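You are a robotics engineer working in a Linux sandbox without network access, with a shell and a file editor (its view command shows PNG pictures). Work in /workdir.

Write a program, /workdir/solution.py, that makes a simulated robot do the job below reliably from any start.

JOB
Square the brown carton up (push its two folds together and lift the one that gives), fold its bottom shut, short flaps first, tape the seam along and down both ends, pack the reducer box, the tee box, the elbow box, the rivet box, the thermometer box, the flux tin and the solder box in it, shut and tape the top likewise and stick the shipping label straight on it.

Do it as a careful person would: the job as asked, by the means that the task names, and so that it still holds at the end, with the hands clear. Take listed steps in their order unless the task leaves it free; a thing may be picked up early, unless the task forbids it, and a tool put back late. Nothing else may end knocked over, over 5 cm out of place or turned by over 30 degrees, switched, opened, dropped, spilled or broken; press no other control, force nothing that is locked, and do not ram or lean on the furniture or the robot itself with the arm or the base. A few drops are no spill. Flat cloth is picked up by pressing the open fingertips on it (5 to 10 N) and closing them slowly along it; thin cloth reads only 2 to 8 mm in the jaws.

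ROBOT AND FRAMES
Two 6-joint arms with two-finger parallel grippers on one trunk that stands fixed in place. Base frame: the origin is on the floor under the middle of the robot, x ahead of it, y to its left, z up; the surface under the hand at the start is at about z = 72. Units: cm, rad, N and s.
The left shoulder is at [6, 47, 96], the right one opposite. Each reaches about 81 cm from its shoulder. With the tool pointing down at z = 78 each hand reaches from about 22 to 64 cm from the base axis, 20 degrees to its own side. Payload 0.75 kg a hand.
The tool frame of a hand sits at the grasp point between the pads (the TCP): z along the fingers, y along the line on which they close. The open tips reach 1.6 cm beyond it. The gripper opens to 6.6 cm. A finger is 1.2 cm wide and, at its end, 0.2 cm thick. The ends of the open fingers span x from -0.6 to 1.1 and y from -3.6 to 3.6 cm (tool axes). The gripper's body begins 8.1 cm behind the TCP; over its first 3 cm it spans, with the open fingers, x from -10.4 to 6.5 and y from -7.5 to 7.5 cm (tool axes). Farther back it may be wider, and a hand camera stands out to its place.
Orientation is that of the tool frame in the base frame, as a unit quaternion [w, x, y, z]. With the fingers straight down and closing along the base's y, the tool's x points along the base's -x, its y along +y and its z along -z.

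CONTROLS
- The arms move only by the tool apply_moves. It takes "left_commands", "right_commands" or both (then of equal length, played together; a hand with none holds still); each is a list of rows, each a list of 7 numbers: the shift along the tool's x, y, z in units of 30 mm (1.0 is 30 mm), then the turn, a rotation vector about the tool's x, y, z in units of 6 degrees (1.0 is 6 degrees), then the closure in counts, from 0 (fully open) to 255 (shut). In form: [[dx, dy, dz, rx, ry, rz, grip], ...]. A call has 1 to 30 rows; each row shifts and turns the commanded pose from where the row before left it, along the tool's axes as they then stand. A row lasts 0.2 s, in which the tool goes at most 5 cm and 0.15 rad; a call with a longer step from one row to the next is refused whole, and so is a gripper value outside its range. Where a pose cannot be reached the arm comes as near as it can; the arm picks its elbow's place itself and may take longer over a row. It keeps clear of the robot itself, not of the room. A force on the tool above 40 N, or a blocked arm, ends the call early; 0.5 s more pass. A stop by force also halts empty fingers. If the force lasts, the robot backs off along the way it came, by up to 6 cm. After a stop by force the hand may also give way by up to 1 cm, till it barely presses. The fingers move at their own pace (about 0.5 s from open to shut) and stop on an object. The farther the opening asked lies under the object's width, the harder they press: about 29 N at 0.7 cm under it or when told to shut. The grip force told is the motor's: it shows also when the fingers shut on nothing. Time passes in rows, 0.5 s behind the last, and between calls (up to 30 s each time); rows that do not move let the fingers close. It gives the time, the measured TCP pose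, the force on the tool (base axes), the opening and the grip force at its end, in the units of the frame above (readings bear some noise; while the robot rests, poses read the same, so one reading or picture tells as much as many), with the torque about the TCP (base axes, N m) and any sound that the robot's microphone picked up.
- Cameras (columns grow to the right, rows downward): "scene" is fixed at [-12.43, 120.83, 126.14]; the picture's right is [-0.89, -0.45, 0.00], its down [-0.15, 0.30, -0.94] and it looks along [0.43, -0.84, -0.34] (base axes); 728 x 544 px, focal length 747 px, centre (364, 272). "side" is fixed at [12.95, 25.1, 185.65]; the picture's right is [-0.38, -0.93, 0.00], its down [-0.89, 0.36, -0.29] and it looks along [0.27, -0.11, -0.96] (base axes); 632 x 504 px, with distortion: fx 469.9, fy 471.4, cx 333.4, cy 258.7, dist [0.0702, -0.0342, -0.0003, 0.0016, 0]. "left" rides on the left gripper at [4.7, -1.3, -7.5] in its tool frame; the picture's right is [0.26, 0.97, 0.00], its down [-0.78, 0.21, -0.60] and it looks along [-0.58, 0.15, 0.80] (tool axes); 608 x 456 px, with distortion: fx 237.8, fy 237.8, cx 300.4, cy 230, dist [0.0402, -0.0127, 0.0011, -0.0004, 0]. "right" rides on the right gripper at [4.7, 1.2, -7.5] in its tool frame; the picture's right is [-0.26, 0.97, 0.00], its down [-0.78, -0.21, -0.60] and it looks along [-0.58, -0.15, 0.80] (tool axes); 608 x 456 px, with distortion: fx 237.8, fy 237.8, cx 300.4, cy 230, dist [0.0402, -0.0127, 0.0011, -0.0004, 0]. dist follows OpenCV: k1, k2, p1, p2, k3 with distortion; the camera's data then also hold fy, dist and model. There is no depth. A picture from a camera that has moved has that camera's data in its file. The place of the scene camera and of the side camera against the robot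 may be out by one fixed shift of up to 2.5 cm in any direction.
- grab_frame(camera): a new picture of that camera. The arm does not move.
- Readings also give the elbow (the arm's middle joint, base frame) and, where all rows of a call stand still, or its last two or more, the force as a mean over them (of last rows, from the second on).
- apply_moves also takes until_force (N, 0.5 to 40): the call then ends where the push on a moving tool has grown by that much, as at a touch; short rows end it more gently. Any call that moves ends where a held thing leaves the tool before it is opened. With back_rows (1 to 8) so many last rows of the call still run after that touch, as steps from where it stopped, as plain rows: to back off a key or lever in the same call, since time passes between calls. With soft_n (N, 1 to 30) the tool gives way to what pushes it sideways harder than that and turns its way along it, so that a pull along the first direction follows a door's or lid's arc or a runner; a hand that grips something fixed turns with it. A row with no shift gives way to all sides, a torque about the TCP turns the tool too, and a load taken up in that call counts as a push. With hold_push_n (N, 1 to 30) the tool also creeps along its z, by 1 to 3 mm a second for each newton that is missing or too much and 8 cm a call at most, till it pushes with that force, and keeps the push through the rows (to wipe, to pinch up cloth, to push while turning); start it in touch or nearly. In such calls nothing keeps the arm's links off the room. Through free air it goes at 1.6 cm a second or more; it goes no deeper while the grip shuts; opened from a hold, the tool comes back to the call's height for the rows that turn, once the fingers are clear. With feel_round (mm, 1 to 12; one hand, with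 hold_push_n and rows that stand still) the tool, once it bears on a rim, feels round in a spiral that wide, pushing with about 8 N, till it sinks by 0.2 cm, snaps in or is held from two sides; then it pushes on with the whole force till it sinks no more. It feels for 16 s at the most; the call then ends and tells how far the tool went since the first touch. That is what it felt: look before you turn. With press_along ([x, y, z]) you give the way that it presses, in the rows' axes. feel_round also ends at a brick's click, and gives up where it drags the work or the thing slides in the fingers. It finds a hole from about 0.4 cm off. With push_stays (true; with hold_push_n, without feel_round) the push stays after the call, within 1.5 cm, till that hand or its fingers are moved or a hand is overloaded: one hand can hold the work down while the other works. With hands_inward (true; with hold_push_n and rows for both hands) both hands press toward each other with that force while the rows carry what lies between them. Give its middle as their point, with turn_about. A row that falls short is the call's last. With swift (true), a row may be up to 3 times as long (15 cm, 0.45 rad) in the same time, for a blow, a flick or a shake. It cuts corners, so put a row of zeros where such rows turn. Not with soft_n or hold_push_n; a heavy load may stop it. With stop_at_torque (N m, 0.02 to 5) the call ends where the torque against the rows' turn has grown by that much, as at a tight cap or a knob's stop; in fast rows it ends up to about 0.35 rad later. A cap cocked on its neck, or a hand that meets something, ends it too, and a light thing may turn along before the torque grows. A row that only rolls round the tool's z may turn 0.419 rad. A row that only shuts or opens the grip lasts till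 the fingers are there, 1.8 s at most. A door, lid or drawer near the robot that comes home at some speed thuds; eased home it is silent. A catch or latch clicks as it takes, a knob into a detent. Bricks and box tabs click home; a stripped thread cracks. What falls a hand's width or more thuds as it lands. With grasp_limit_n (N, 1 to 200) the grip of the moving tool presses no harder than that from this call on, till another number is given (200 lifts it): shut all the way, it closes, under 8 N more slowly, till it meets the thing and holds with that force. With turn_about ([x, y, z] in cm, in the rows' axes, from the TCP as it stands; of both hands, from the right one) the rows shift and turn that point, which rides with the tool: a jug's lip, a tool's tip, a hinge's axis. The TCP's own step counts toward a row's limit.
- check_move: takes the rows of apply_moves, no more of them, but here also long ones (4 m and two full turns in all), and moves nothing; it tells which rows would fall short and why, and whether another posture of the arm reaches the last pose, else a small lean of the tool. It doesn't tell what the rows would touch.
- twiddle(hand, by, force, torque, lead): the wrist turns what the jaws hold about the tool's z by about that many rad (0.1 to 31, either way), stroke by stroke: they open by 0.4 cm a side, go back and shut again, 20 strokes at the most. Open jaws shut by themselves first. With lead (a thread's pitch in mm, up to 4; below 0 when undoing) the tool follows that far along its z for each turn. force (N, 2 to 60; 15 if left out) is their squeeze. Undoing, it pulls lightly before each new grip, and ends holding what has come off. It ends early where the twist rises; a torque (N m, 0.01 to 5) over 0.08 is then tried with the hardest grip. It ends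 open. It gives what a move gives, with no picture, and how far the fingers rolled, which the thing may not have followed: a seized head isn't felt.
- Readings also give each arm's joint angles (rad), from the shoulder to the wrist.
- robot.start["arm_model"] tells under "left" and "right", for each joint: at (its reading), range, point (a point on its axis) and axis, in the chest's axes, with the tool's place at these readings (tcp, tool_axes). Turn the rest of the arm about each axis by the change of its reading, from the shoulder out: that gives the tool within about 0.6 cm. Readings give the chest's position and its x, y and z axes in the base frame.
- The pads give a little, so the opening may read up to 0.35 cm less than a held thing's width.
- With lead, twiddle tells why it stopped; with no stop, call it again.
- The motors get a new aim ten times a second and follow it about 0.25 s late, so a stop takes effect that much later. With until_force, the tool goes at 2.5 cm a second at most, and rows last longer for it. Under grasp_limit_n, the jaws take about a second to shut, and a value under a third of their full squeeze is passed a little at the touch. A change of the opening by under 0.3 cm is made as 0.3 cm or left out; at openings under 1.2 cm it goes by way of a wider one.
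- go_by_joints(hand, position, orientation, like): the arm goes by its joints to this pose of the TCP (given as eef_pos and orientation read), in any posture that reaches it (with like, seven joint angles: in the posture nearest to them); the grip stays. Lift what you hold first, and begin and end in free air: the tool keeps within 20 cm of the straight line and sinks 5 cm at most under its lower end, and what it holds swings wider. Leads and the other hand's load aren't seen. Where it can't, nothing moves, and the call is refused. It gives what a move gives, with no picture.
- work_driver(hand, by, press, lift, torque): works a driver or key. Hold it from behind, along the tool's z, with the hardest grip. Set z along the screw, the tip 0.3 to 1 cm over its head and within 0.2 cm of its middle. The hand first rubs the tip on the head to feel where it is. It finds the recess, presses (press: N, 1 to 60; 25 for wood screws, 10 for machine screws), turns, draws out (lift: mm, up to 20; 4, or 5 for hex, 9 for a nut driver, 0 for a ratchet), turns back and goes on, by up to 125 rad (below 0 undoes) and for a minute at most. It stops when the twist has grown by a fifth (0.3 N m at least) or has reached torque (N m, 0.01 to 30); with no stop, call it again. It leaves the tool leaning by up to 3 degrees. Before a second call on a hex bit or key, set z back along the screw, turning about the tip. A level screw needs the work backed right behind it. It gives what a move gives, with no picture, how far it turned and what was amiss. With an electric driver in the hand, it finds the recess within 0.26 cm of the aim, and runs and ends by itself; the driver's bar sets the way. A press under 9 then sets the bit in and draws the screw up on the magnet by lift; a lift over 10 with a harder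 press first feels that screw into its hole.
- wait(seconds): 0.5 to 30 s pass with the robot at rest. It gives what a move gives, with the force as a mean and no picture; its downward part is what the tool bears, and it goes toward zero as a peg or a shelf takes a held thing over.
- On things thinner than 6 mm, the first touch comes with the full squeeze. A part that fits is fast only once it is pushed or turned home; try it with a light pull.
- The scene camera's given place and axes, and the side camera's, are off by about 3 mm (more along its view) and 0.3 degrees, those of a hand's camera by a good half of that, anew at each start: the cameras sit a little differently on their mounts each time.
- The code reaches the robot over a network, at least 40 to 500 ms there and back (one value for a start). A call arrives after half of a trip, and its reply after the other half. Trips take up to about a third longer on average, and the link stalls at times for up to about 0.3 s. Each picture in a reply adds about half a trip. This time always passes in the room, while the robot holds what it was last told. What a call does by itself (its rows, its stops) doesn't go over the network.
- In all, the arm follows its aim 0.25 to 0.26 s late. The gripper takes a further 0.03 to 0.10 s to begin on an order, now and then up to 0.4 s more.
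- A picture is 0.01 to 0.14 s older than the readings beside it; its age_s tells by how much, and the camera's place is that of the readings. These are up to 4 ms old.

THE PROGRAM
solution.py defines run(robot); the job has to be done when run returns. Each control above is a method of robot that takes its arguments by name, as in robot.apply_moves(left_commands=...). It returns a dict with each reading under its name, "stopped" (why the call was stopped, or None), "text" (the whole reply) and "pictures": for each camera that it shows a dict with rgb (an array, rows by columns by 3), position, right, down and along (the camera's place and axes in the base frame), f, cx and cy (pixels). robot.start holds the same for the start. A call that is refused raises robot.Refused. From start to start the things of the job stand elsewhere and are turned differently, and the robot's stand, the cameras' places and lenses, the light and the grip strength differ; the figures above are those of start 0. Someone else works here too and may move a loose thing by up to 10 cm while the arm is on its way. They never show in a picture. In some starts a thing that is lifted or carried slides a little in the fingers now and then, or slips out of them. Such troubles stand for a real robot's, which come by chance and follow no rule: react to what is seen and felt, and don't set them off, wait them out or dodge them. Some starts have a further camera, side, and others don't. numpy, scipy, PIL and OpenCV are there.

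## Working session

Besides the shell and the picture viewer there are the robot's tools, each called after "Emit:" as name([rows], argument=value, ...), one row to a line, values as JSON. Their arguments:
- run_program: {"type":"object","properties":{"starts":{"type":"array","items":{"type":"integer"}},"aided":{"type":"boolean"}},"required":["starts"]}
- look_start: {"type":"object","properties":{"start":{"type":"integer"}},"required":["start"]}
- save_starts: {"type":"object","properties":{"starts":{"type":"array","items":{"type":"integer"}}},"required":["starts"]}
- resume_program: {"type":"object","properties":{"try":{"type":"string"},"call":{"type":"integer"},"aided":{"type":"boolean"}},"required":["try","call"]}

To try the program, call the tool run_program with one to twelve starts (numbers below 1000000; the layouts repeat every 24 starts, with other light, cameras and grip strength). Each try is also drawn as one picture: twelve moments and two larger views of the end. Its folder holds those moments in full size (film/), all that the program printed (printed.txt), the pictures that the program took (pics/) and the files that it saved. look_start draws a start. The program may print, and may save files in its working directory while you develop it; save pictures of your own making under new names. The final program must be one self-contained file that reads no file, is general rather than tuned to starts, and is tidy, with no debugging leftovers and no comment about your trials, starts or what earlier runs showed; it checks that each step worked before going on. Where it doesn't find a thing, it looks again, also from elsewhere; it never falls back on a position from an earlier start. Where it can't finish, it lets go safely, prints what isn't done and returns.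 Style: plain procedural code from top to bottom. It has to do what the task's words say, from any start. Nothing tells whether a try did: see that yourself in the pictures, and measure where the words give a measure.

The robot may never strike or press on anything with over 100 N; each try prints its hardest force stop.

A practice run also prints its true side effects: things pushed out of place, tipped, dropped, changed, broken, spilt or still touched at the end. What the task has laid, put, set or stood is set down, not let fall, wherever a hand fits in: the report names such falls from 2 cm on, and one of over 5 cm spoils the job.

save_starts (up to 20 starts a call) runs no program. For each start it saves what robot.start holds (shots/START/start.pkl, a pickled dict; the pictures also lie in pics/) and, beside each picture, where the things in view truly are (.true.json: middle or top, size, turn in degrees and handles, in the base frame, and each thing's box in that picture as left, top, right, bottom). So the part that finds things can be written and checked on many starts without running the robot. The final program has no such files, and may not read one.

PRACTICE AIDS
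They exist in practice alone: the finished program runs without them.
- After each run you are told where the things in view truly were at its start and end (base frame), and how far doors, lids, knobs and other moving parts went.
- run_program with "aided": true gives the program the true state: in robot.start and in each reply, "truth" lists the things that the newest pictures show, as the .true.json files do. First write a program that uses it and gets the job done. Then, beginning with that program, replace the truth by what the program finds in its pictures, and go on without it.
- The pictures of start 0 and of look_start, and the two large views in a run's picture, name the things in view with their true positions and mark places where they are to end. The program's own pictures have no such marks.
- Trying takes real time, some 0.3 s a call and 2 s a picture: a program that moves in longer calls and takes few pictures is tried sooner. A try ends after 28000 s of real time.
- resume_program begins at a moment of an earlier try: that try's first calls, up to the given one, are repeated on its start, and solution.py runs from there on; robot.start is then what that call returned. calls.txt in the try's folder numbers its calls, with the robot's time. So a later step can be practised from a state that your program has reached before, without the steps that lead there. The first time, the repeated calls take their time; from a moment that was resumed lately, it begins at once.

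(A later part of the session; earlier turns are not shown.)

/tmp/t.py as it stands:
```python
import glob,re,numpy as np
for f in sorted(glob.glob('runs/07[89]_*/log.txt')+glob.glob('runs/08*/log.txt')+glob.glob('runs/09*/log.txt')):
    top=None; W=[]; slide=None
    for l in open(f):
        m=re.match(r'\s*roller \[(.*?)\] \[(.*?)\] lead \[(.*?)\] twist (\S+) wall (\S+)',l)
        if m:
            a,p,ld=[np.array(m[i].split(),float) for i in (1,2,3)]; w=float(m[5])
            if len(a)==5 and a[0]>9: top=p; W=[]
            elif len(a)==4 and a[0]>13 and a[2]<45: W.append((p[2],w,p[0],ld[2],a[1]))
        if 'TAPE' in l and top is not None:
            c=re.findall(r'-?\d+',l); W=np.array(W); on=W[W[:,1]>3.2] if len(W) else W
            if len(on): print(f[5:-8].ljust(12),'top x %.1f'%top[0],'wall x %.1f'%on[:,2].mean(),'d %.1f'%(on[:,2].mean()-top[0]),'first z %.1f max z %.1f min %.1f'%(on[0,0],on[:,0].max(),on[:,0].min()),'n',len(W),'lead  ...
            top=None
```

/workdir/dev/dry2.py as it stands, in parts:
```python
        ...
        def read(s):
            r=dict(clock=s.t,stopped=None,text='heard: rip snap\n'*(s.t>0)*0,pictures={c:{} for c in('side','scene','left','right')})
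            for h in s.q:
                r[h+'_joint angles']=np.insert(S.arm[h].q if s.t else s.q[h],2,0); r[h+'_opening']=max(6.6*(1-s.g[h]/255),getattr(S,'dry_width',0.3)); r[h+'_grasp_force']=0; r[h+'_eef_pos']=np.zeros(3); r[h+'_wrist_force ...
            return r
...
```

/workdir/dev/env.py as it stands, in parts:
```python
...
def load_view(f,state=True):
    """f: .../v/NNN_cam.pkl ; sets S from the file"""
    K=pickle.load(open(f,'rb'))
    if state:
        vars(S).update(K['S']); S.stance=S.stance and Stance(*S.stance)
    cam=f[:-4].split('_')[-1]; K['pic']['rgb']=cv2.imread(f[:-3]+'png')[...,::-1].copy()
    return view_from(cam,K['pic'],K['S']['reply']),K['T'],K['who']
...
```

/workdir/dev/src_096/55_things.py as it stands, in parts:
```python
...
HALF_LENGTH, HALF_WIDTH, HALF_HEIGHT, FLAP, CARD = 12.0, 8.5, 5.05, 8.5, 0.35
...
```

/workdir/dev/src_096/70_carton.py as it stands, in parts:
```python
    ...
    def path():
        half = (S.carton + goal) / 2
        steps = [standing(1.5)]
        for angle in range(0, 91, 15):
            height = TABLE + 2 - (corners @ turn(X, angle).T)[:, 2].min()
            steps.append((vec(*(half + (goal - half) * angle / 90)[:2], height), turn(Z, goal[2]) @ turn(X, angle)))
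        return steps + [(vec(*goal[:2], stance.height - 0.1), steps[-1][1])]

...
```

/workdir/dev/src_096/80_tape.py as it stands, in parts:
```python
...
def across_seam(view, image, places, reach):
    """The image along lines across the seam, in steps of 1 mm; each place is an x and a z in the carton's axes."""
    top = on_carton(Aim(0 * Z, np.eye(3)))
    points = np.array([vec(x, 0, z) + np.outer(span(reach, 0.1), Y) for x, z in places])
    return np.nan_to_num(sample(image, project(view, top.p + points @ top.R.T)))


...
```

```bash
cd /workdir/dev; cat src/30_motion.py
```

```text
# ---------------------------------------------------------------- poses to aim at

Aim = namedtuple("Aim", "p R opening push", defaults=(None, np.zeros(6)))  # push: force (N) and torque (N m)
NO_FORCE = np.zeros(3)


def leaning(azimuth, tilt, roll=0):
    """The tool leaning from straight down toward an azimuth; unrolled, its camera is on the trailing side."""
    return turn(Z, azimuth) @ turn(Y, -tilt) @ DOWNWARD @ turn(Z, roll)


def tips_at(point, R, opening=None, force=NO_FORCE):
    return Aim(point - 1.6 * R[:, 2], R, opening, np.r_[force, NO_FORCE])


def corner_at(point, R, opening=None, force=NO_FORCE):
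    """Aims the fingertips' corners that lie away from the camera."""
    return tips_at(point + 0.6 * R[:, 0], R, opening, force)


def shifted(aim, shift):
    return Aim(aim.p + shift, aim.R, aim.opening)


def backed(aim, distance):
    return shifted(aim, -distance * aim.R[:, 2])


def measured(hand):
    return Aim(*tool_pose(hand, true_joints(hand)))


def aimed(hand):
    arm = S.arm[hand]
    return Aim(*tool_pose(hand, arm.q), arm.opening, arm.push)


def true_joints(hand):
    return joints_in(S.reply, hand) + joint_offsets(hand, S.errors[hand])


def opening_of(hand):
    return S.reply[hand + "_opening"]


# ---------------------------------------------------------------- keeping clear

HAND_PARTS = {hand: [((-2.5, -7.5, -10.7), (2.5, 7.5, -8.1)), ((-2.8, -3, -22), (2.8, 3, -10.5)),
                     ((-10.8, -2.4, -13.8), (-2.5, 2.4, -10.2)),
                     ((4.2, 1.25 * m - 1.2, -9.4), (6.6, 1.25 * m + 1.2, -6.8))] for hand, m in MIRROR.items()}


def block_points(low, high):
    """Points along the edges of a block."""
    axes = [np.linspace(a, b, int((b - a) / 2) + 2) for a, b in zip(low, high)]
    points = grid(*axes)
    return points[((points == low) | (points == high)).sum(1) >= 2]


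BODY_POINTS = {hand: np.vstack([block_points(*part) for part in parts]) for hand, parts in HAND_PARTS.items()}


def finger_points(opening):
    a, b, outer, s = grid([-1, 1], [-1, 1], [0, 1], [0, 1, 2, 3, 4, 5, 6, 8]).T
    stout = np.minimum(s, 6)
    return np.column_stack([a * (0.6 + 0.36 * stout), b * (opening / 2 + outer * (0.2 + 0.4 * stout)), 1.6 - s])


def hand_points(hand, opening, load=None):
    """Points on a hand and on the blocks that it carries, in the tool's axes."""
    load = S.arm[hand].load if load is None else load
    return np.vstack([finger_points(opening), BODY_POINTS[hand]] + [block_points(*part) for part in load])


def hand_blocks(hand, aim):
    wide = S.arm[hand].opening / 2
    fingers = [((-1.4, -wide - 1, -1.5), (1.4, wide + 1, 1.6)), ((-2.6, -wide - 2.4, -8), (2.6, wide + 2.4, -1.5))]
    return [(aim.p, aim.R, low, high) for low, high in HAND_PARTS[hand] + fingers + S.arm[hand].load]


def gaps(points, blocks):
    """The distance of each point from the nearest block, given as origin, axes and two corners."""
    return np.min([gap_to_block((points - origin) @ R, low, high) for origin, R, low, high in blocks], 0)


def room(points, aims, blocks):
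    """The least distance from the blocks of points that ride with the tool, at each of these poses."""
    return gaps(np.array([aim[0] + points @ aim[1].T for aim in aims]), blocks).min(1)


# ---------------------------------------------------------------- moving

Row = namedtuple("Row", "q opening push")


def adopt(hand):
    """Takes the pose in which the arm stands as the commanded one, as the robot does after a stop."""
    arm = S.arm[hand]
    arm.q, arm.sent = true_joints(hand), tool_pose(hand, joints_in(S.reply, hand))
    arm.push, arm.way, arm.bias = np.zeros((3, 6))


def as_read(hand, q):
    return np.clip(q - joint_offsets(hand, S.errors[hand]) - S.arm[hand].bias, LOWEST + 0.004, HIGHEST - 0.004)


def command(hand, row):
    """The robot's row for these joint angles, led by what friction, weight and the push take away."""
    arm = S.arm[hand]
    arm.way = np.clip(arm.way + (row.q - arm.q) / 0.002, -1, 1)
    offsets = joint_offsets(hand, S.errors[hand])
    arm.q, arm.opening, arm.push = np.clip(row.q, LOWEST + offsets, HIGHEST + offsets), row.opening, row.push
    weight = norm(wrist_of(hand, *tool_pose(hand, row.q))[:2]) / 9.5
    lead = np.radians(vec(0.12, 0.15 + 0.09 * weight, 0.47, 0.2, 0.25, 0.12) * arm.way - vec(0, 0.1 * weight, 0, 0, 0, 0))
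    if row.push.any():
        lead += GIVE * (jacobian(hand, row.q).T @ row.push)
    (p0, R0), (p, R) = arm.sent, tool_pose(hand, as_read(hand, row.q + lead))
    shift, spin = (p - p0) @ R0, rotvec_of(R0.T @ R)
    shift *= 4.95 / max(norm(shift), 4.95)
    spin *= 0.149 / max(norm(spin), 0.149)
    arm.sent = p0 + R0 @ shift, R0 @ rotation(spin)
    return [*map(float, shift / 3), *map(float, np.degrees(spin) / 6), float(np.clip(255 * (1 - row.opening / OPEN), 0, 255))]


def play(rows, free=False):
    """Plays each hand's rows. Where they end in free air, the arm's error there is learnt."""
    count = max(map(len, rows.values()))
    audit(rows)  #D
    for first in range(0, count, 30):
        commands = {hand + "_commands": [command(hand, own[min(i, len(own) - 1)]) for i in range(first, min(first + 30, count))]
                    for hand, own in rows.items()}
        S.reply = S.robot.apply_moves(**commands)
        S.heard += re.findall(r"\w+", S.reply["text"].partition("heard:")[2].partition("\n")[0])
        report(rows)  #D
        for hand in HANDS:
            if S.reply["stopped"] or (hand in rows and hand + " hand out of reach" in S.reply["text"]):
                adopt(hand)
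        check(not S.reply["stopped"], S.reply["stopped"])
    for hand in rows if free else ():
        S.arm[hand].bias += np.clip(true_joints(hand) - S.arm[hand].q, -0.03, 0.03) * vec(0.6, 0.6, 0.6, 0.2, 0.6, 0.2)


def straight_rows(hand, q, start, aim, count):
    spin = rotvec_of(start.R.T @ aim.R)
    rows = []
    for share in np.arange(1, count + 1) / count:
        q = posture_near(hand, start.p + share * (aim.p - start.p), start.R @ rotation(share * spin), q)
        rows.append(Row(q, start.opening if aim.opening is None else aim.opening, start.push + share * (aim.push - start.push)))
    return rows


def rows_needed(start, aim, step, spin=0.125):
    steps = norm(aim.p - start.p) / step, norm(rotvec_of(start.R.T @ aim.R)) / spin, norm(aim.push - start.push) / 3
    return int(max(steps) + 0.999) or 1


def move(step=4.0, spin=0.125, rest=0, free=False, **ways):
    """Moves one hand or both, in step, along straight lines through their lists of aims."""
    ways = {hand: way if isinstance(way, list) else [way] for hand, way in ways.items()}
    rows = {hand: [Row(S.arm[hand].q, S.arm[hand].opening, S.arm[hand].push)] for hand in ways}
    for i in range(max(map(len, ways.values()))):
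        legs = {hand: (Aim(*tool_pose(hand, rows[hand][-1].q), *rows[hand][-1][1:]), way[min(i, len(way) - 1)])
                for hand, way in ways.items()}
        count = max(rows_needed(*leg, step, spin) for leg in legs.values())
        for hand, leg in legs.items():
            rows[hand] += straight_rows(hand, rows[hand][-1].q, *leg, count)
    play({hand: own[1:] + own[-1:] * rest for hand, own in rows.items()}, free)


def set_fingers(hand, opening):
    arm = S.arm[hand]
    play({hand: [Row(arm.q, opening, arm.push)] * 4})


def settle(*hands):
    """Brings hands in free air closer to their aims."""
    for _ in range(2):
        astray = [hand for hand in hands if norm(measured(hand).p - aimed(hand).p) > 0.2]
        for hand in astray:
            lag = S.arm[hand].q - true_joints(hand)
            S.arm[hand].way = np.where(np.abs(lag) > 0.002, np.sign(lag), S.arm[hand].way)
        if astray:
            play({hand: [Row(S.arm[hand].q, S.arm[hand].opening, S.arm[hand].push)] * 2 for hand in astray}, True)


def joint_paths(hand, aims):
    """For both postures of the wrist: the room (rad) to joint limits, stretched elbow and wrist, and the path."""
    paths = []
    for q in postures(hand, aims[0].p, aims[0].R):
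        path = [q]
        for start, aim in zip(aims, aims[1:]):
            path += [row.q for row in straight_rows(hand, path[-1], start, aim, rows_needed(start, aim, 5, 0.25))]
        read = np.array(path) - joint_offsets(hand, S.errors[hand])
        margins = read - LOWEST, HIGHEST - read, read[:, 2] - ELBOW_BEND, np.abs(read[:, 4])
        paths.append((min(margin.min() for margin in margins), np.array(path)))
    return paths


def effort(hand, q):
    """How much it takes to get to these joint angles."""
    return np.abs(q - S.arm[hand].q).sum() + 3 * (q[4] * S.arm[hand].q[4] < 0)


def posture_for(hand, aims):
    """Joint angles for the first of the aims from which the arm can follow the others."""
    margin, path = max(joint_paths(hand, aims), key=lambda choice: min(choice[0], 0.25) - 0.005 * effort(hand, choice[1][0]))
    if margin < 0.12: note("   MARGIN", hand, round(margin, 2), path[0], path.min(0), path.max(0))  #D
    return path[0]


def ease(hand, aims):
    """How much room (rad), up to what is ample, the joints have along these aims."""
    return min(0.4, max(margin for margin, _ in joint_paths(hand, aims)))


def joint_rows(hand, start, goal):
    poses = [Aim(*tool_pose(hand, q)) for q in np.linspace(start, goal, 11)]
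    speed = max(max(norm(b.p - a.p) / 4.2, norm(rotvec_of(a.R.T @ b.R)) / 0.13) for a, b in zip(poses, poses[1:]))
    return list(np.linspace(start, goal, int(max(10 * speed, np.abs(goal - start).max() / 0.16)) + 2)[1:])


def detour(hand, q, shift):
    """Joint angles along a straight line from q."""
    start = Aim(*tool_pose(hand, q))
    return [q] + [row.q for row in straight_rows(hand, q, start, shifted(start, shift), int(norm(shift) / 4) + 1)]


def clear_route(hand, goal, opening):
    """A way out, across and in to these joint angles that keeps the hand clear of everything."""
    other = HANDS[hand == "left"]
    blocks = obstacles() + hand_blocks(other, aimed(other))
    points = hand_points(hand, max(opening, S.arm[hand].opening))
    aside = -MIRROR[hand] * Y
    shifts = [0 * Z, 6 * Z, 12 * Z, 6 * Z + 10 * aside, 19 * Z, 14 * Z + 18 * aside]
    wanted = min(3.0, room(points, [tool_pose(hand, q) for q in (S.arm[hand].q, goal)], blocks).min() - 0.2)
    best = (-np.inf, [], [goal], [])
    for out, back in sorted(itertools.product(shifts, shifts), key=lambda pair: norm(pair[0]) + norm(pair[1])):
        leaving, coming = detour(hand, S.arm[hand].q, out), detour(hand, goal, back)[::-1]
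        between = joint_rows(hand, leaving[-1], coming[0])
        read = np.array(leaving[1:] + coming[:-1]).reshape(-1, 6) - joint_offsets(hand, S.errors[hand])
        if (read < LOWEST - 0.1).any() or (read > HIGHEST + 0.1).any():
            continue
        ends = room(points, [tool_pose(hand, q) for q in leaving + coming], blocks).min() - wanted
        middle = room(points, [tool_pose(hand, q) for q in between], blocks)
        share = np.linspace(0, 1, len(middle))
        score = min(ends, (middle - np.minimum(3.0, wanted + 1.0 * len(middle) * np.minimum(share, 1 - share))).min())
        if score > best[0]:
            best = (score, leaving[1:] if out.any() else [], between, coming[1:] if back.any() else [])
        if score >= 0:
            break
    if best[0] < 0: note("   ROUTE", hand, round(best[0], 1), round(wanted, 1))  #D
    check(best[0] > -3, f"the {hand} hand finds no clear way")
    return best[1:]


def flip_wrist(hand, q):
    """Goes by joints to the wrist's other posture, which rows cannot reach."""
    arm = S.arm[hand]
    read = as_read(hand, q)
    p, R = tool_pose(hand, read)
    S.reply = S.robot.go_by_joints(hand=hand, position=p.tolist(), like=np.insert(read, 2, 0).tolist(),
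                                   orientation=np.roll(Rotation.from_matrix(R).as_quat(), 1).tolist())
    arm.q, arm.sent = q, (p, R)
    report([hand])  #D
    if S.reply["stopped"]:
        adopt(hand)
    check(not S.reply["stopped"], S.reply["stopped"])


def travel(hand, *aims, may_park=True):
    """Takes a hand through free air to the first aim, in a posture that also suits the later ones."""
    goal = posture_for(hand, aims)
    opening = S.arm[hand].opening if aims[0].opening is None else aims[0].opening
    leaving, between, coming = clear_route(hand, goal, opening)
    rows = [Row(q, S.arm[hand].opening, aims[0].push) for q in leaving]
    if goal[4] * S.arm[hand].q[4] < 0:
        if rows:
            play({hand: rows})
        try:
            flip_wrist(hand, between[-1])
        except S.robot.Refused:
            check(may_park, f"the {hand} wrist cannot turn over")
            park(hand)
            return travel(hand, *aims, may_park=False)
        rows, between = [], between[-1:]
    play({hand: rows + [Row(q, opening, aims[0].push) for q in between + coming]}, True)
```

```bash
cd /workdir; python3 /tmp/t.py | tail -70
```

```text
078_start11  top x 10.4 wall x 14.0 d 3.6 first z -3.0 max z -0.6 min -4.3 n 11 lead 2.3 c ['66', '65', '96', '95', '98'] ['54', '53', '52', '57', '62']
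078_start16  top x 10.7 wall x 15.1 d 4.4 first z -2.1 max z -0.9 min -4.3 n 11 lead 2.3 c ['66', '65', '93', '92', '91'] ['51', '51', '50', '58', '63']
078_start20  top x 9.9 wall x 15.0 d 5.1 first z -2.9 max z -0.7 min -4.2 n 12 lead 2.9 c ['70', '54', '99', '97', '96'] ['50', '51', '49', '60', '68']
078_start20  top x 10.2 wall x 14.6 d 4.4 first z -2.6 max z -1.1 min -3.9 n 13 lead 2.6 c ['73', '68', '90', '88', '86'] ['53', '53', '70', '67', '64']
078_start7   top x 11.0 wall x 14.5 d 3.5 first z -1.5 max z -0.9 min -3.8 n 14 lead 2.5 c ['65', '67', '96', '98', '53'] ['57', '55', '54', '60', '68']
079_start27  top x 11.2 wall x 13.7 d 2.5 first z -1.7 max z -1.2 min -3.8 n 7 lead 1.7 c ['69', '69', '108', '103', '105'] ['54', '51', '52', '59', '70']
079_start27  top x 10.8 wall x 13.6 d 2.8 first z -1.6 max z -0.9 min -4.3 n 14 lead 2.6 c ['71', '67', '100', '95', '92'] ['56', '53', '74', '68', '63']
079_start31  top x 10.8 wall x 14.8 d 4.0 first z -1.9 max z -0.6 min -4.2 n 13 lead 2.1 c ['68', '62', '98', '100', '99'] ['53', '52', '50', '53', '57']
079_start35  top x 10.7 wall x 13.5 d 2.8 first z -1.2 max z -1.2 min -4.2 n 8 lead 2.0 c ['65', '62', '96', '93', '87'] ['44', '47', '51', '54', '60']
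079_start40  top x 9.9 wall x 15.0 d 5.1 first z -2.9 max z -1.0 min -4.2 n 11 lead 2.8 c ['65', '61', '97', '96', '95'] ['53', '53', '56', '59', '68']
079_start40  top x 9.3 wall x 15.0 d 5.7 first z -3.0 max z -1.1 min -4.5 n 15 lead 2.2 c ['73', '69', '82', '78', '79'] ['54', '52', '62', '60', '58']
081_start24  top x 11.0 wall x 13.2 d 2.2 first z -1.1 max z -1.1 min -4.3 n 10 lead 1.7 c ['68', '65', '97', '95', '92'] ['54', '55', '56', '59', '63']
081_start24  top x 11.1 wall x 13.2 d 2.1 first z -1.6 max z -1.0 min -4.9 n 11 lead 2.3 c ['69', '64', '85', '81', '77'] ['55', '53', '62', '59', '58']
081_start25  top x 9.7 wall x 13.6 d 3.9 first z -1.7 max z -1.2 min -4.1 n 11 lead 2.2 c ['64', '51', '92', '92', '94'] ['57', '55', '53', '56', '59']
081_start30  top x 10.5 wall x 14.3 d 3.8 first z -1.9 max z -1.2 min -4.0 n 6 lead 2.2 c ['66', '64', '92', '90', '87'] ['51', '51', '48', '53', '56']
081_start30  top x 10.6 wall x 14.0 d 3.4 first z -1.7 max z -1.1 min -4.7 n 12 lead 2.4 c ['68', '63', '82', '77', '75'] ['50', '49', '56', '52', '51']
084_start25  top x 10.0 wall x 13.6 d 3.6 first z -1.5 max z -0.5 min -4.3 n 11 lead 1.8 c ['66', '44', '92', '90', '89'] ['50', '53', '51', '58', '63']
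084_start25  top x 9.6 wall x 13.6 d 4.0 first z -2.2 max z -1.0 min -4.6 n 11 lead 2.6 c ['67', '66', '79', '75', '73'] ['58', '55', '68', '63', '58']
084_start28  top x 12.2 wall x 14.3 d 2.1 first z -1.9 max z -0.6 min -4.1 n 13 lead 2.4 c ['70', '70', '94', '98', '97'] ['58', '56', '65', '69', '70']
084_start28  top x 10.4 wall x 13.9 d 3.5 first z -2.2 max z -0.9 min -4.7 n 11 lead 2.4 c ['71', '69', '86', '84', '81'] ['55', '54', '63', '57', '55']
084_start33  top x 10.8 wall x 14.0 d 3.2 first z -1.7 max z -0.6 min -4.2 n 13 lead 2.6 c ['68', '64', '98', '94', '93'] ['51', '51', '50', '55', '60']
084_start33  top x 10.6 wall x 14.6 d 4.0 first z -2.5 max z -0.9 min -3.8 n 12 lead 2.7 c ['70', '65', '85', '81', '79'] ['51', '51', '56', '55', '53']
084_start34  top x 11.3 wall x 14.2 d 2.9 first z -1.6 max z -1.0 min -4.6 n 11 lead 1.7 c ['67', '64', '95', '90', '86'] ['49', '49', '49', '54', '60']
084_start34  top x 10.7 wall x 13.9 d 3.2 first z -1.6 max z -0.6 min -4.6 n 11 lead 2.0 c ['70', '66', '80', '76', '74'] ['52', '52', '58', '55', '55']
087_start36  top x 10.3 wall x 14.0 d 3.7 first z -1.5 max z -0.7 min -4.6 n 11 lead 2.2 c ['69', '66', '94', '94', '94'] ['53', '53', '54', '61', '65']
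087_start36  top x 10.4 wall x 13.9 d 3.5 first z -1.6 max z -1.2 min -4.6 n 11 lead 2.1 c ['70', '66', '85', '80', '79'] ['53', '55', '56', '55', '52']
087_start37  top x 10.5 wall x 14.6 d 4.1 first z -1.7 max z -0.6 min -4.4 n 12 lead 2.6 c ['72', '70', '101', '101', '99'] ['52', '52', '55', '62', '65']
087_start37  top x 10.0 wall x 14.5 d 4.5 first z -1.8 max z -1.0 min -4.4 n 10 lead 2.3 c ['71', '70', '88', '85', '84'] ['53', '51', '59', '59', '58']
087_start38  top x 10.6 wall x 13.9 d 3.3 first z -1.5 max z -0.1 min -4.5 n 14 lead 1.5 c ['65', '63', '96', '96', '95'] ['50', '52', '39', '42', '48']
087_start41  top x 10.0 wall x 14.6 d 4.6 first z -2.0 max z -1.0 min -4.3 n 12 lead 2.3 c ['71', '10', '91', '91', '90'] ['56', '54', '49', '59', '65']
087_start41  top x 10.0 wall x 14.7 d 4.7 first z -2.2 max z -0.9 min -4.3 n 11 lead 2.2 c ['69', '68', '96', '94', '88'] ['53', '54', '49', '54', '58']
087_start41  top x 10.1 wall x 14.4 d 4.3 first z -2.1 max z -1.6 min -4.5 n 9 lead 1.8 c ['71', '67', '82', '77', '76'] ['59', '56', '62', '58', '57']
092_start42  top x 10.8 wall x 13.3 d 2.5 first z -1.4 max z -1.1 min -4.5 n 14 lead 2.2 c ['61', '58', '91', '90', '86'] ['46', '46', '49', '55', '61']
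092_start42  top x 10.6 wall x 13.1 d 2.5 first z -1.3 max z -1.3 min -4.2 n 7 lead 2.3 c ['67', '62', '82', '80', '77'] ['46', '46', '54', '54', '54']
092_start43  top x 10.5 wall x 12.5 d 2.0 first z -1.2 max z -0.7 min -4.3 n 15 lead 2.1 c ['69', '66', '99', '96', '93'] ['51', '51', '56', '60', '63']
092_start43  top x 10.4 wall x 12.9 d 2.5 first z -1.3 max z -0.5 min -4.6 n 13 lead 2.7 c ['71', '66', '87', '85', '80'] ['53', '52', '63', '58', '54']
092_start45  top x 10.6 wall x 13.9 d 3.3 first z -1.9 max z -1.0 min -4.4 n 12 lead 2.1 c ['66', '65', '93', '95', '91'] ['50', '51', '51', '54', '63']
092_start45  top x 10.6 wall x 14.2 d 3.6 first z -1.9 max z -1.1 min -3.9 n 13 lead 2.5 c ['69', '64', '84', '80', '77'] ['42', '40', '55', '53', '52']
092_start46  top x 10.5 wall x 14.5 d 4.0 first z -1.8 max z -0.5 min -4.4 n 11 lead 2.6 c ['52', '51', '97', '95', '91'] ['39', '42', '54', '57', '60']
092_start46  top x 10.4 wall x 14.6 d 4.2 first z -1.9 max z -1.1 min -4.5 n 12 lead 2.6 c ['59', '54', '83', '81', '76'] ['44', '45', '53', '54', '54']
094_start42  top x 10.5 wall x 13.2 d 2.7 first z -1.4 max z -1.4 min -4.1 n 8 lead 2.0 c ['61', '60', '90', '89', '87'] ['45', '45', '48', '54', '61']
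094_start42  top x 10.8 wall x 13.2 d 2.4 first z -1.2 max z -1.2 min -4.4 n 11 lead 2.3 c ['66', '61', '81', '78', '75'] ['48', '47', '55', '54', '55']
096_start59  top x 9.8 wall x 14.5 d 4.7 first z -3.1 max z -0.9 min -4.3 n 11 lead 2.7 c ['67', '11', '100', '94', '96'] ['51', '52', '56', '60', '61']
096_start59  top x 9.8 wall x 14.4 d 4.6 first z -3.1 max z -0.5 min -4.1 n 13 lead 2.5 c ['71', '16', '100', '95', '93'] ['50', '51', '50', '57', '58']
096_start59  top x 10.3 wall x 14.4 d 4.1 first z -3.3 max z -0.7 min -4.5 n 11 lead 2.4 c ['67', '66', '93', '95', '94'] ['48', '47', '51', '57', '62']
096_start59  top x 10.3 wall x 15.1 d 4.8 first z -3.5 max z -0.8 min -4.0 n 11 lead 3.2 c ['69', '66', '85', '86', '82'] ['48', '48', '57', '57', '55']
096_start62  top x 10.7 wall x 14.2 d 3.5 first z -1.5 max z -1.0 min -4.3 n 12 lead 2.0 c ['69', '66', '93', '93', '90'] ['56', '58', '44', '47', '49']
096_start62  top x 10.7 wall x 14.3 d 3.6 first z -1.9 max z -0.9 min -5.0 n 11 lead 2.4 c ['69', '65', '84', '81', '74'] ['54', '55', '52', '55', '55']
096_start74  top x 11.0 wall x 13.8 d 2.8 first z -1.5 max z -1.3 min -3.8 n 7 lead 1.6 c ['56', '56', '91', '89', '88'] ['51', '45', '53', '56', '58']
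096_start74  top x 10.4 wall x 13.3 d 2.9 first z -1.1 max z -1.1 min -4.4 n 7 lead 1.7 c ['63', '61', '83', '79', '79'] ['49', '47', '59', '57', '54']
096_start80  top x 10.6 wall x 13.8 d 3.2 first z -2.1 max z -0.8 min -2.1 n 12 lead 2.4 c ['68', '66', '98', '96', '46'] ['49', '50', '14', '14', '18']
096_start80  top x 10.2 wall x 13.7 d 3.5 first z -1.3 max z -1.3 min -4.5 n 11 lead 1.9 c ['68', '66', '86', '83', '82'] ['60', '57', '55', '55', '56']
```

```bash
cd /workdir/dev; cat > /tmp/fl.py <<'E'
exec(open('/workdir/dev/env.py').read())
import os
for d in sorted(glob.glob('/workdir/runs/09[26]_*'))+sorted(glob.glob('/workdir/runs/08[5-9]_*')):
    out=[]
    for f in sorted(glob.glob(d+'/v/*_left.pkl')):
        try: K=pickle.load(open(f,'rb'))
        except Exception: continue
        if not K['who'].startswith('see_roller_on_seam'): continue
        view,T,who=load_view(f)
        light = np.median(across_seam(view, view.light, [(x, CARD) for x in np.arange(-6, 0, 0.4)], 2.4), 0)
        out.append('%s:%.2f'%(os.path.basename(f)[:3],light[:8].mean()-light[-8:].mean()))
    if out: print(d[-11:],' '.join(out))
E
python3 /tmp/fl.py
```

```text
092_start42 132:-0.06 144:-0.05 146:-0.05 365:-0.00 379:0.01
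092_start43 138:-0.06 154:-0.06 156:-0.06 373:0.00 388:0.02 390:0.01
092_start45 132:-0.06 145:-0.05 147:-0.05 364:0.00 377:0.02
092_start46 201:-0.05 216:-0.04 218:-0.04 441:0.00 459:0.02 461:0.02
096_start59 132:-0.07 182:-0.07 197:-0.04 199:-0.05 267:0.17 282:0.13 284:0.22 355:0.17 370:0.14 372:0.19 604:-0.00 618:0.01 620:0.01
096_start62 135:-0.06 148:-0.04 150:-0.03 365:0.00 378:0.02 380:0.03
096_start74 142:0.59 190:-0.06 203:-0.06 205:-0.05 446:-0.00 459:0.01 461:0.01
096_start80 127:-0.06 141:-0.05 143:-0.05 381:0.01 398:0.03 400:0.03
087_start36 131:-0.06 149:-0.05 378:0.00 396:0.03
087_start37 132:-0.06 148:-0.04 377:0.01 393:0.03
087_start38 135:-0.05 155:-0.04
087_start41 135:-0.05 152:-0.04 229:0.21 245:0.20 492:0.01 509:0.02
```

```bash
cd /workdir; grep -n "TROUBLE" runs/096_start*/log.txt; sed -n '/142_left/,+25p' runs/096_start74/log.txt | head -60; grep -n "def see_carton" -A42 dev/src/70_carton.py
```

```text
runs/096_start59/log.txt:199:TROUBLE tape the bottom seam the tape does not take on the end wall
runs/096_start59/log.txt:327:TROUBLE tape the bottom seam the tape does not lie all along the seam and down both ends
runs/096_start59/log.txt:452:TROUBLE tape the bottom seam the tape does not lie all along the seam and down both ends
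runs/096_start59/log.txt:696:TROUBLE pack the thermometer box stopped in row 6 (left hand): the held thing left the tool; the commanded pose is now the measured one clock: 955.4 left_eef_pos: [49.26, 37.01, 95.46] left_orientation: [-0.132, -0.571, 0.802, -0.112] left_wrist_force: [-2.0, -0.5, -0.9] left_wrist_torque: [0.06, -0.08, 0.03] left_opening: 0.0 left_grasp_force: 15.9 left_joint angles: [0.075, 0.356, 0.0, 1.478, 0.351, 1.382, 1.232] left_elbow: [21.9
runs/096_start74/log.txt:216:TROUBLE tape the bottom seam the tape does not take on the end wall
runs/096_start74/log.txt:336:TROUBLE turn the carton over stopped (right hand): the force on the tool passed its limit at 40 N (the readings are from after the stop); the commanded pose is now the measured one clock: 440.5 left_eef_pos: [20.85, 7.42, 95.34] left_orientation: [0.479, 0.18, 0.856, -0.071] left_wrist_force: [0.6, 0.5, 0.0] left_wrist_torque: [-0.06, 0.14, -0.08] left_opening: 0.0 left_grasp_force: 25.8 left_joint angles: [1.6, 0.148, 0.0, 2.1, 1.869, -0.995, -1.138] left_elbow: [5.69, 36.71,
runs/096_start74/log.txt:450:TROUBLE pack the elbow box the fingers have missed the elbow box
runs/096_start80/log.txt:241:TROUBLE tape the bottom seam the roller finds no hold on the end wall
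runs/096_start80/log.txt:261:TROUBLE tape the bottom seam the tape gun is not to be seen
```

```bash
cd /workdir; sed -n '160,200p' runs/096_start59/log.txt | cut -c1-170; echo ------; sed -n '178,216p' runs/096_start74/log.txt | cut -c1-170; grep -n "def see_carton" -A42 dev/src/*.py | cut -d- -f3- | head -80
```

```text
CHECKPOINT 5 tape the bottom seam call 114 cpu 30
swing -40 0.34
[116 248] take_gun:1927 r p[39.3 -35.9 85.8] d[0.4 0 0.3] a1 F[-1 -0 1] o0.00
[117 249] take_gun:1927 r p[39.3 -36 85.8] d[0.4 -0.1 0.2] a1 F[1 0 -3] o5.54
found gun [43.4 -32.2 2 ] 0.67 0.6
[120 252] take_gun:1935 r p[38.6 -35.1 79.7] d[-0.1 -0.2 0.1] a0 F[2 0 3] o5.54
[121 253] take_gun:1936 r p[38.6 -34.2 75.6] d[-0 -0 -0.1] a0 F[-3 -0 3] o5.54
[122 255] take_gun:1938 r p[38.8 -34.1 75.7] d[0.1 0.1 -0 ] a0 F[-3 -1 5] o2.26
[123 261] take_gun:1942 r p[46.4 -28 98.5] d[0 0.1 -0.5] a2 F[-2 -1 -10] o2.18 tz28
[124 264] take_gun:1943 r p[58.6 -10.5 112.5] d[-0 -0.1 -0.3] a1 F[-7 -5 -6] o2.18 tz14
[125 266] run_tape:2052 l p[32.1 5.5 99.9] d[-0.3 -0.1 -0.2] a0 F[-0 -1 2] o6.56
[126] SEEN run_tape:2053 [39 1.4 148.4] [85 85 54 46] 0.70 moved [-0.2 0.1 0.4]
[127 267] run_tape:2054 l p[32 5.7 99 ] d[0 -0 -0.1] a0 F[1 -0 2] o6.56
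[128 270] run_tape:2055 l p[31.8 5.7 92.6] d[-0.3 -0 -0.1] a1 F[-2 4 23] o6.48
[129] SEEN run_tape:2057 [39.2 1.4 148 ] [90 90 90 90] 0.92 moved [0.2 0 -0.4]
[130 272] start_tape:2019 r p[59.9 -11.1 110.4] d[-0 -0 -0.2] a1 F[-6 -2 -3] o2.18 tz-7
roller [-16 2.5 105 ] [-15.9 0 2.4] lead [-0.1 -0 0.1] twist -0.0 wall -0.1
[131] GRIP seen centre [4.8 -1.8 -0.2] x [-3.1 2 -0 0.2] seat [-1.9 -0 -0 0 ]
sight seam 0.4 off -1.7 model [-15.9 -0.6 2.4] contrast 1.09
[133 274] roll_on_wall:1992 r p[60.8 -13.9 102.2] d[0.1 0 -0.2] a0 F[1 1 -1] o2.18 tz-3
roller [-15.5 -4.3 114 ] [-15.6 0.8 -4.3] lead [-0.1 0.1 0.1] twist -0.0 wall 0.4
[134 276] roll_on_wall:1997 r p[58.8 -12.4 101.3] d[-0.2 0.5 -1.1] a1 F[11 2 -6] o2.18 tz-46
roller [-13.5 -4.3 114 4 ] [-13 0.9 -5.2] lead [-0.1 0.1 0.8] twist -0.0 wall -2.3
[135 277] roll_on_wall:1997 r p[58.2 -11.6 101.9] d[-0.8 1.3 -1.3] a2 F[3 -2 -9] o2.24 tz-52
roller [-13.5 -4.3 114 6.5] [-13.2 0.8 -5.3] lead [-0.1 0.1 1.1] twist -3.8 wall -2.7
[136 278] roll_on_wall:1997 r p[57.8 -11.1 102.3] d[-1.1 1.9 -1.2] a2 F[5 -2 -9] o2.46 tz-75
roller [-13.5 -4.3 114 9 ] [-13.2 0.6 -5.3] lead [-0.1 0.3 1.1] twist -11.7 wall -4.1
[137 280] roll_on_wall:1997 r p[57.4 -11 102.3] d[-1.4 2.1 -1.2] a3 F[13 1 -8] o2.84 tz-108
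roller [-13.5 -4.3 114 10.1] [-13.5 0.8 -5.6] lead [-0.1 0.4 1.4] twist -22.4 wall -6.0
[138 281] roll_on_wall:1997 r p[58 -11.9 102.3] d[-0.7 1.2 -1.4] a4 F[13 -0 -9] o2.90 tz-143
roller [-13.5 -4.3 114 9.3] [-13.7 1.1 -5.2] lead [-0.1 0.3 1.9] twist -23.8 wall -8.1
[139 282] roll_on_wall:1997 r p[58.5 -12.2 103 ] d[-0.4 0.8 -1.3] a3 F[6 -4 -10] o2.92 tz-114
roller [-13.5 -4.3 114 7.3] [-13.8 1.1 -4.3] lead [-0.1 0.1 1.9] twist -24.2 wall -6.4
[140 284] roll_on_wall:1997 r p[58.7 -12.3 103.9] d[-0.2 0.6 -1.3] a3 F[5 -2 -8] o2.92 tz-112
roller [-13.5 -3.3 114 6.1] [-13.9 1 -3.2] lead [-0.1 0.1 1.8] twist -24.2 wall -6.3
[141 285] roll_on_wall:1997 r p[58.8 -12.3 105 ] d[-0.2 0.6 -1.2] a3 F[4 -2 -9] o2.92 tz-86
roller [-13.5 -2.3 114 5 ] [-13.9 0.9 -2.1] lead [-0.1 0.1 1.7] twist -24.2 wall -4.7
[142 286] roll_on_wall:1997 r p[58.9 -12.4 105.8] d[-0.1 0.5 -1.2] a2 F[5 -1 -9] o2.92 tz-86
roller [-13.5 -1.3 114 5.4] [-13.8 0.9 -1.3] lead [-0.1 0.1 1.6] twist -24.2 wall -4.8
TROUBLE tape the bottom seam the tape does not take on the end wall
[145 289] stand_back:2362 r p[59.3 -13.1 105.7] d[0.3 -0.2 -1.3] a2 F[2 1 -6] o2.78 tz-22
------
[123 249] fold_near_flap:1808 r p[30.1 -10.9 109.6] d[-0.1 -0.1 -0.2] a1 F[1 0 -3] o0.00 l p[37.3 21.2 102.2] d[-0.1 0 -0.1] a0 F[6 -5 1] o6.60
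[124] SEEN fold_near_flap:1810 [39.2 3 148.6] [85 85 54 46] 0.66 moved [-0.1 0 2.4]
CHECKPOINT 5 tape the bottom seam call 123 cpu 35
swing -10 0.32
[125 254] take_gun:1927 r p[50 -21.6 85.5] d[-0.2 0.2 -0 ] a0 F[-7 -2 -0] o0.00
[126 255] take_gun:1927 r p[50 -21.6 85.5] d[-0.2 0.2 -0 ] a0 F[0 -0 -2] o5.51
found gun [54.8 -18.1 -1.2] 0.79 0.52
[129 257] take_gun:1935 r p[50 -20.6 79.7] d[-0 0 0] a0 F[1 -0 2] o5.51
[130 258] take_gun:1936 r p[50.2 -19.9 75.7] d[0.2 -0.1 0 ] a0 F[-4 -3 3] o5.51
[131 259] take_gun:1937 r p[50.1 -19.8 75.6] d[0.1 -0 -0.1] a0 F[0 1 2] o5.51
[132 260] take_gun:1938 r p[50.1 -19.9 75.6] d[0.1 -0.1 -0.1] a0 F[0 -1 5] o2.27
[133 266] take_gun:1942 r p[56.5 -20.7 98.5] d[0.2 -0.1 -0.6] a2 F[1 1 -8] o2.18 tz28
[134 269] take_gun:1943 r p[58.9 -8.2 111.9] d[0.1 0.3 -0.9] a1 F[3 2 -8] o2.18 tz14
[135 271] run_tape:2052 l p[32 7.2 100.1] d[-0.2 -0 0.1] a1 F[-0 1 2] o6.60
[136] SEEN run_tape:2053 [39.2 3.3 146.6] [85 85 54 46] 0.69 moved [0 0.4 -2 ]
[137 272] run_tape:2054 l p[32.4 7.8 98.6] d[0 0 -0.5] a1 F[3 -7 -0] o6.60
[138 274] run_tape:2055 l p[32.4 8 92.4] d[-0.1 0.2 -0.3] a1 F[-1 3 20] o6.41
[139] SEEN run_tape:2057 [38.4 1.8 152.2] [90 90 90 90] 0.78 moved [-0.9 -1.6 5.6]
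[140 276] start_tape:2019 r p[60.1 -9.3 110.7] d[0.2 -0.1 0.1] a1 F[-8 -3 -5] o2.18 tz7
roller [-16 2.5 105 ] [-16.1 -0 2.6] lead [0 0 -0.1] twist -0.0 wall 0.6
[141] GRIP seen centre [4.1 -1.8 -0.4] x [-0.6 1.8 -0.5 0.3] seat [-0.4 -0 -0.7 0 ]
sight seam -1.9 off 1.0 model [-16.2 -0.1 3.3] contrast 0.89
[143 278] roll_on_wall:1992 r p[61.7 -9.9 101.7] d[0.1 -0.1 0.1] a1 F[-3 -1 -1] o2.18 tz-6
roller [-15.5 -4.3 114 ] [-15.5 0.8 -4.3] lead [0 0.1 -0.1] twist -0.0 wall 0.2
[144 280] roll_on_wall:1997 r p[59.9 -8.6 100.6] d[0 0.3 -0.9] a1 F[12 4 -8] o2.18 tz-45
roller [-13.5 -4.3 114 4 ] [-13.2 0.8 -5.2] lead [0 0.1 0.6] twist -0.0 wall -2.2
[145 281] roll_on_wall:1997 r p[59.5 -8.3 101.5] d[-0.3 0.7 -0.8] a1 F[5 -2 -9] o2.18 tz-64
roller [-13.5 -4.3 114 6.5] [-13 0.7 -4.6] lead [0 0.2 0.9] twist -0.0 wall -3.4
[146 282] roll_on_wall:1997 r p[59.4 -8.2 101.5] d[-0.4 0.9 -1.1] a1 F[12 1 -8] o2.20 tz-80
roller [-13.5 -4.3 114 8.3] [-13.1 0.8 -4.7] lead [0 0.3 1.1] twist -1.0 wall -4.4
[147 283] roll_on_wall:1997 r p[59.3 -8.2 101.7] d[-0.4 1 -1.1] a1 F[13 3 -7] o2.24 tz-85
roller [-13.5 -4.3 114 9.1] [-13.6 0.8 -4.9] lead [0 0.4 1.2] twist -3.8 wall -4.7
[148 284] roll_on_wall:1997 r p[59.1 -8 103 ] d[-0.5 1.1 -1 ] a2 F[8 -2 -10] o2.31 tz-98
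roller [-13.5 -3.3 114 9.6] [-13.2 0.8 -3.5] lead [0 0.5 1.2] twist -6.6 wall -5.5
[149 286] roll_on_wall:1997 r p[58.9 -8 104 ] d[-0.7 1.2 -1 ] a2 F[7 -2 -10] o2.41 tz-110
roller [-13.5 -2.3 114 9.3] [-13.5 0.9 -2.7] lead [0 0.4 1.3] twist -10.2 wall -6.2
[150 287] roll_on_wall:1997 r p[59.2 -8.4 105.3] d[-0.3 0.8 -0.8] a3 F[8 -1 -10] o2.44 tz-113
roller [-13.5 -1.3 114 8.3] [-13.3 1 -1.1] lead [0 0.4 1.3] twist -11.1 wall -6.4
TROUBLE tape the bottom seam the tape does not take on the end wall
dev/src/60_table.py:122:def see_carton(*flaps):
    """Finds the carton anew; each flap is given by its angle or by the range in which it may be.

    The first look after a failure allows for any turn.
    """
    flaps = flaps or S.flaps
    views = overview()
    pose, angles, share = fit_carton(views, S.stance, S.carton, flaps)
    if share < 0.55 or norm((pose - S.carton) * vec(1, 1, 0.3)) > 2.6:
        for turned, reach in ((0, 11), (-45, 15), (45, 15))[:3 if S.unsure else 1]:
            wide = fit_carton(views, S.stance, S.carton + turned * Z, flaps, reach)
            pose, angles, share = wide if wide[2] > share + 0.03 + 0.001 * abs(turned) else (pose, angles, share)
    compare_carton(pose, angles, share)  #D
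    check(share > 0.25, "the carton is not where it should be")
    S.carton, S.flaps, S.unsure = pose, angles, False


def top_of(view, stance, pose):
    """How the carton looks from above: "open" and dark within, "taped" with a stripe along it, or "plain"."""
    height = stance.height + (HALF_WIDTH if stance.tilt else HALF_HEIGHT + FLAP * (stance == UPRIGHT))
    points = placed(grid(span(9, 0.5), span(5.5, 0.5) + FLAP / 2 * (stance == HALF_TURNED), [height]), pose)
    image = cv2.GaussianBlur(np.dstack([view.light, view.warmth]), (0, 0), 1.5)
    colours = sample(np.where(robot_in(view)[..., None], np.float32("nan"), image), project(view, points))
    colours = colours[np.isfinite(colours[:, 0])]
    if len(colours) < 0.2 * len(points):
        return "hidden"
    dark, spread = S.wood[view.camera][0] - colours[:, 0].mean(), np.ptp(np.percentile(colours, (10, 90), 0), 0).sum()
    note("   top", tuple(stance)[:2], pose, "dark %.2f spread %.2f" % (dark, spread))  #D
    return "open" if dark > 0.15 else "taped" if spread > 0.13 else "plain"


def see_stance(choices):
    """Finds the carton after a turn. Its outline is much the same any way up, so the choices go by its top."""
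    view = look(S.overview)
    fits = {top: fit_carton([view], stance, S.carton, flaps, 15 if S.failures else 9) for top, (stance, flaps) in choices.items()}
    top = max(fits, key=lambda top: fits[top][2] + (top_of(view, choices[top][0], fits[top][0]) == top))
    note("   STANCE", top, [round(fit[2], 2) for fit in fits.values()]); compare_carton(*fits[top])  #D
    check(fits[top][2] > 0.25, "the carton is not where it should be")
    S.stance, (S.carton, S.flaps, _), S.unsure = choices[top][0], fits[top], False


def confirm_carton(allowed=3):
    """Looks whether the carton still stands where the hands are about to take it.
```

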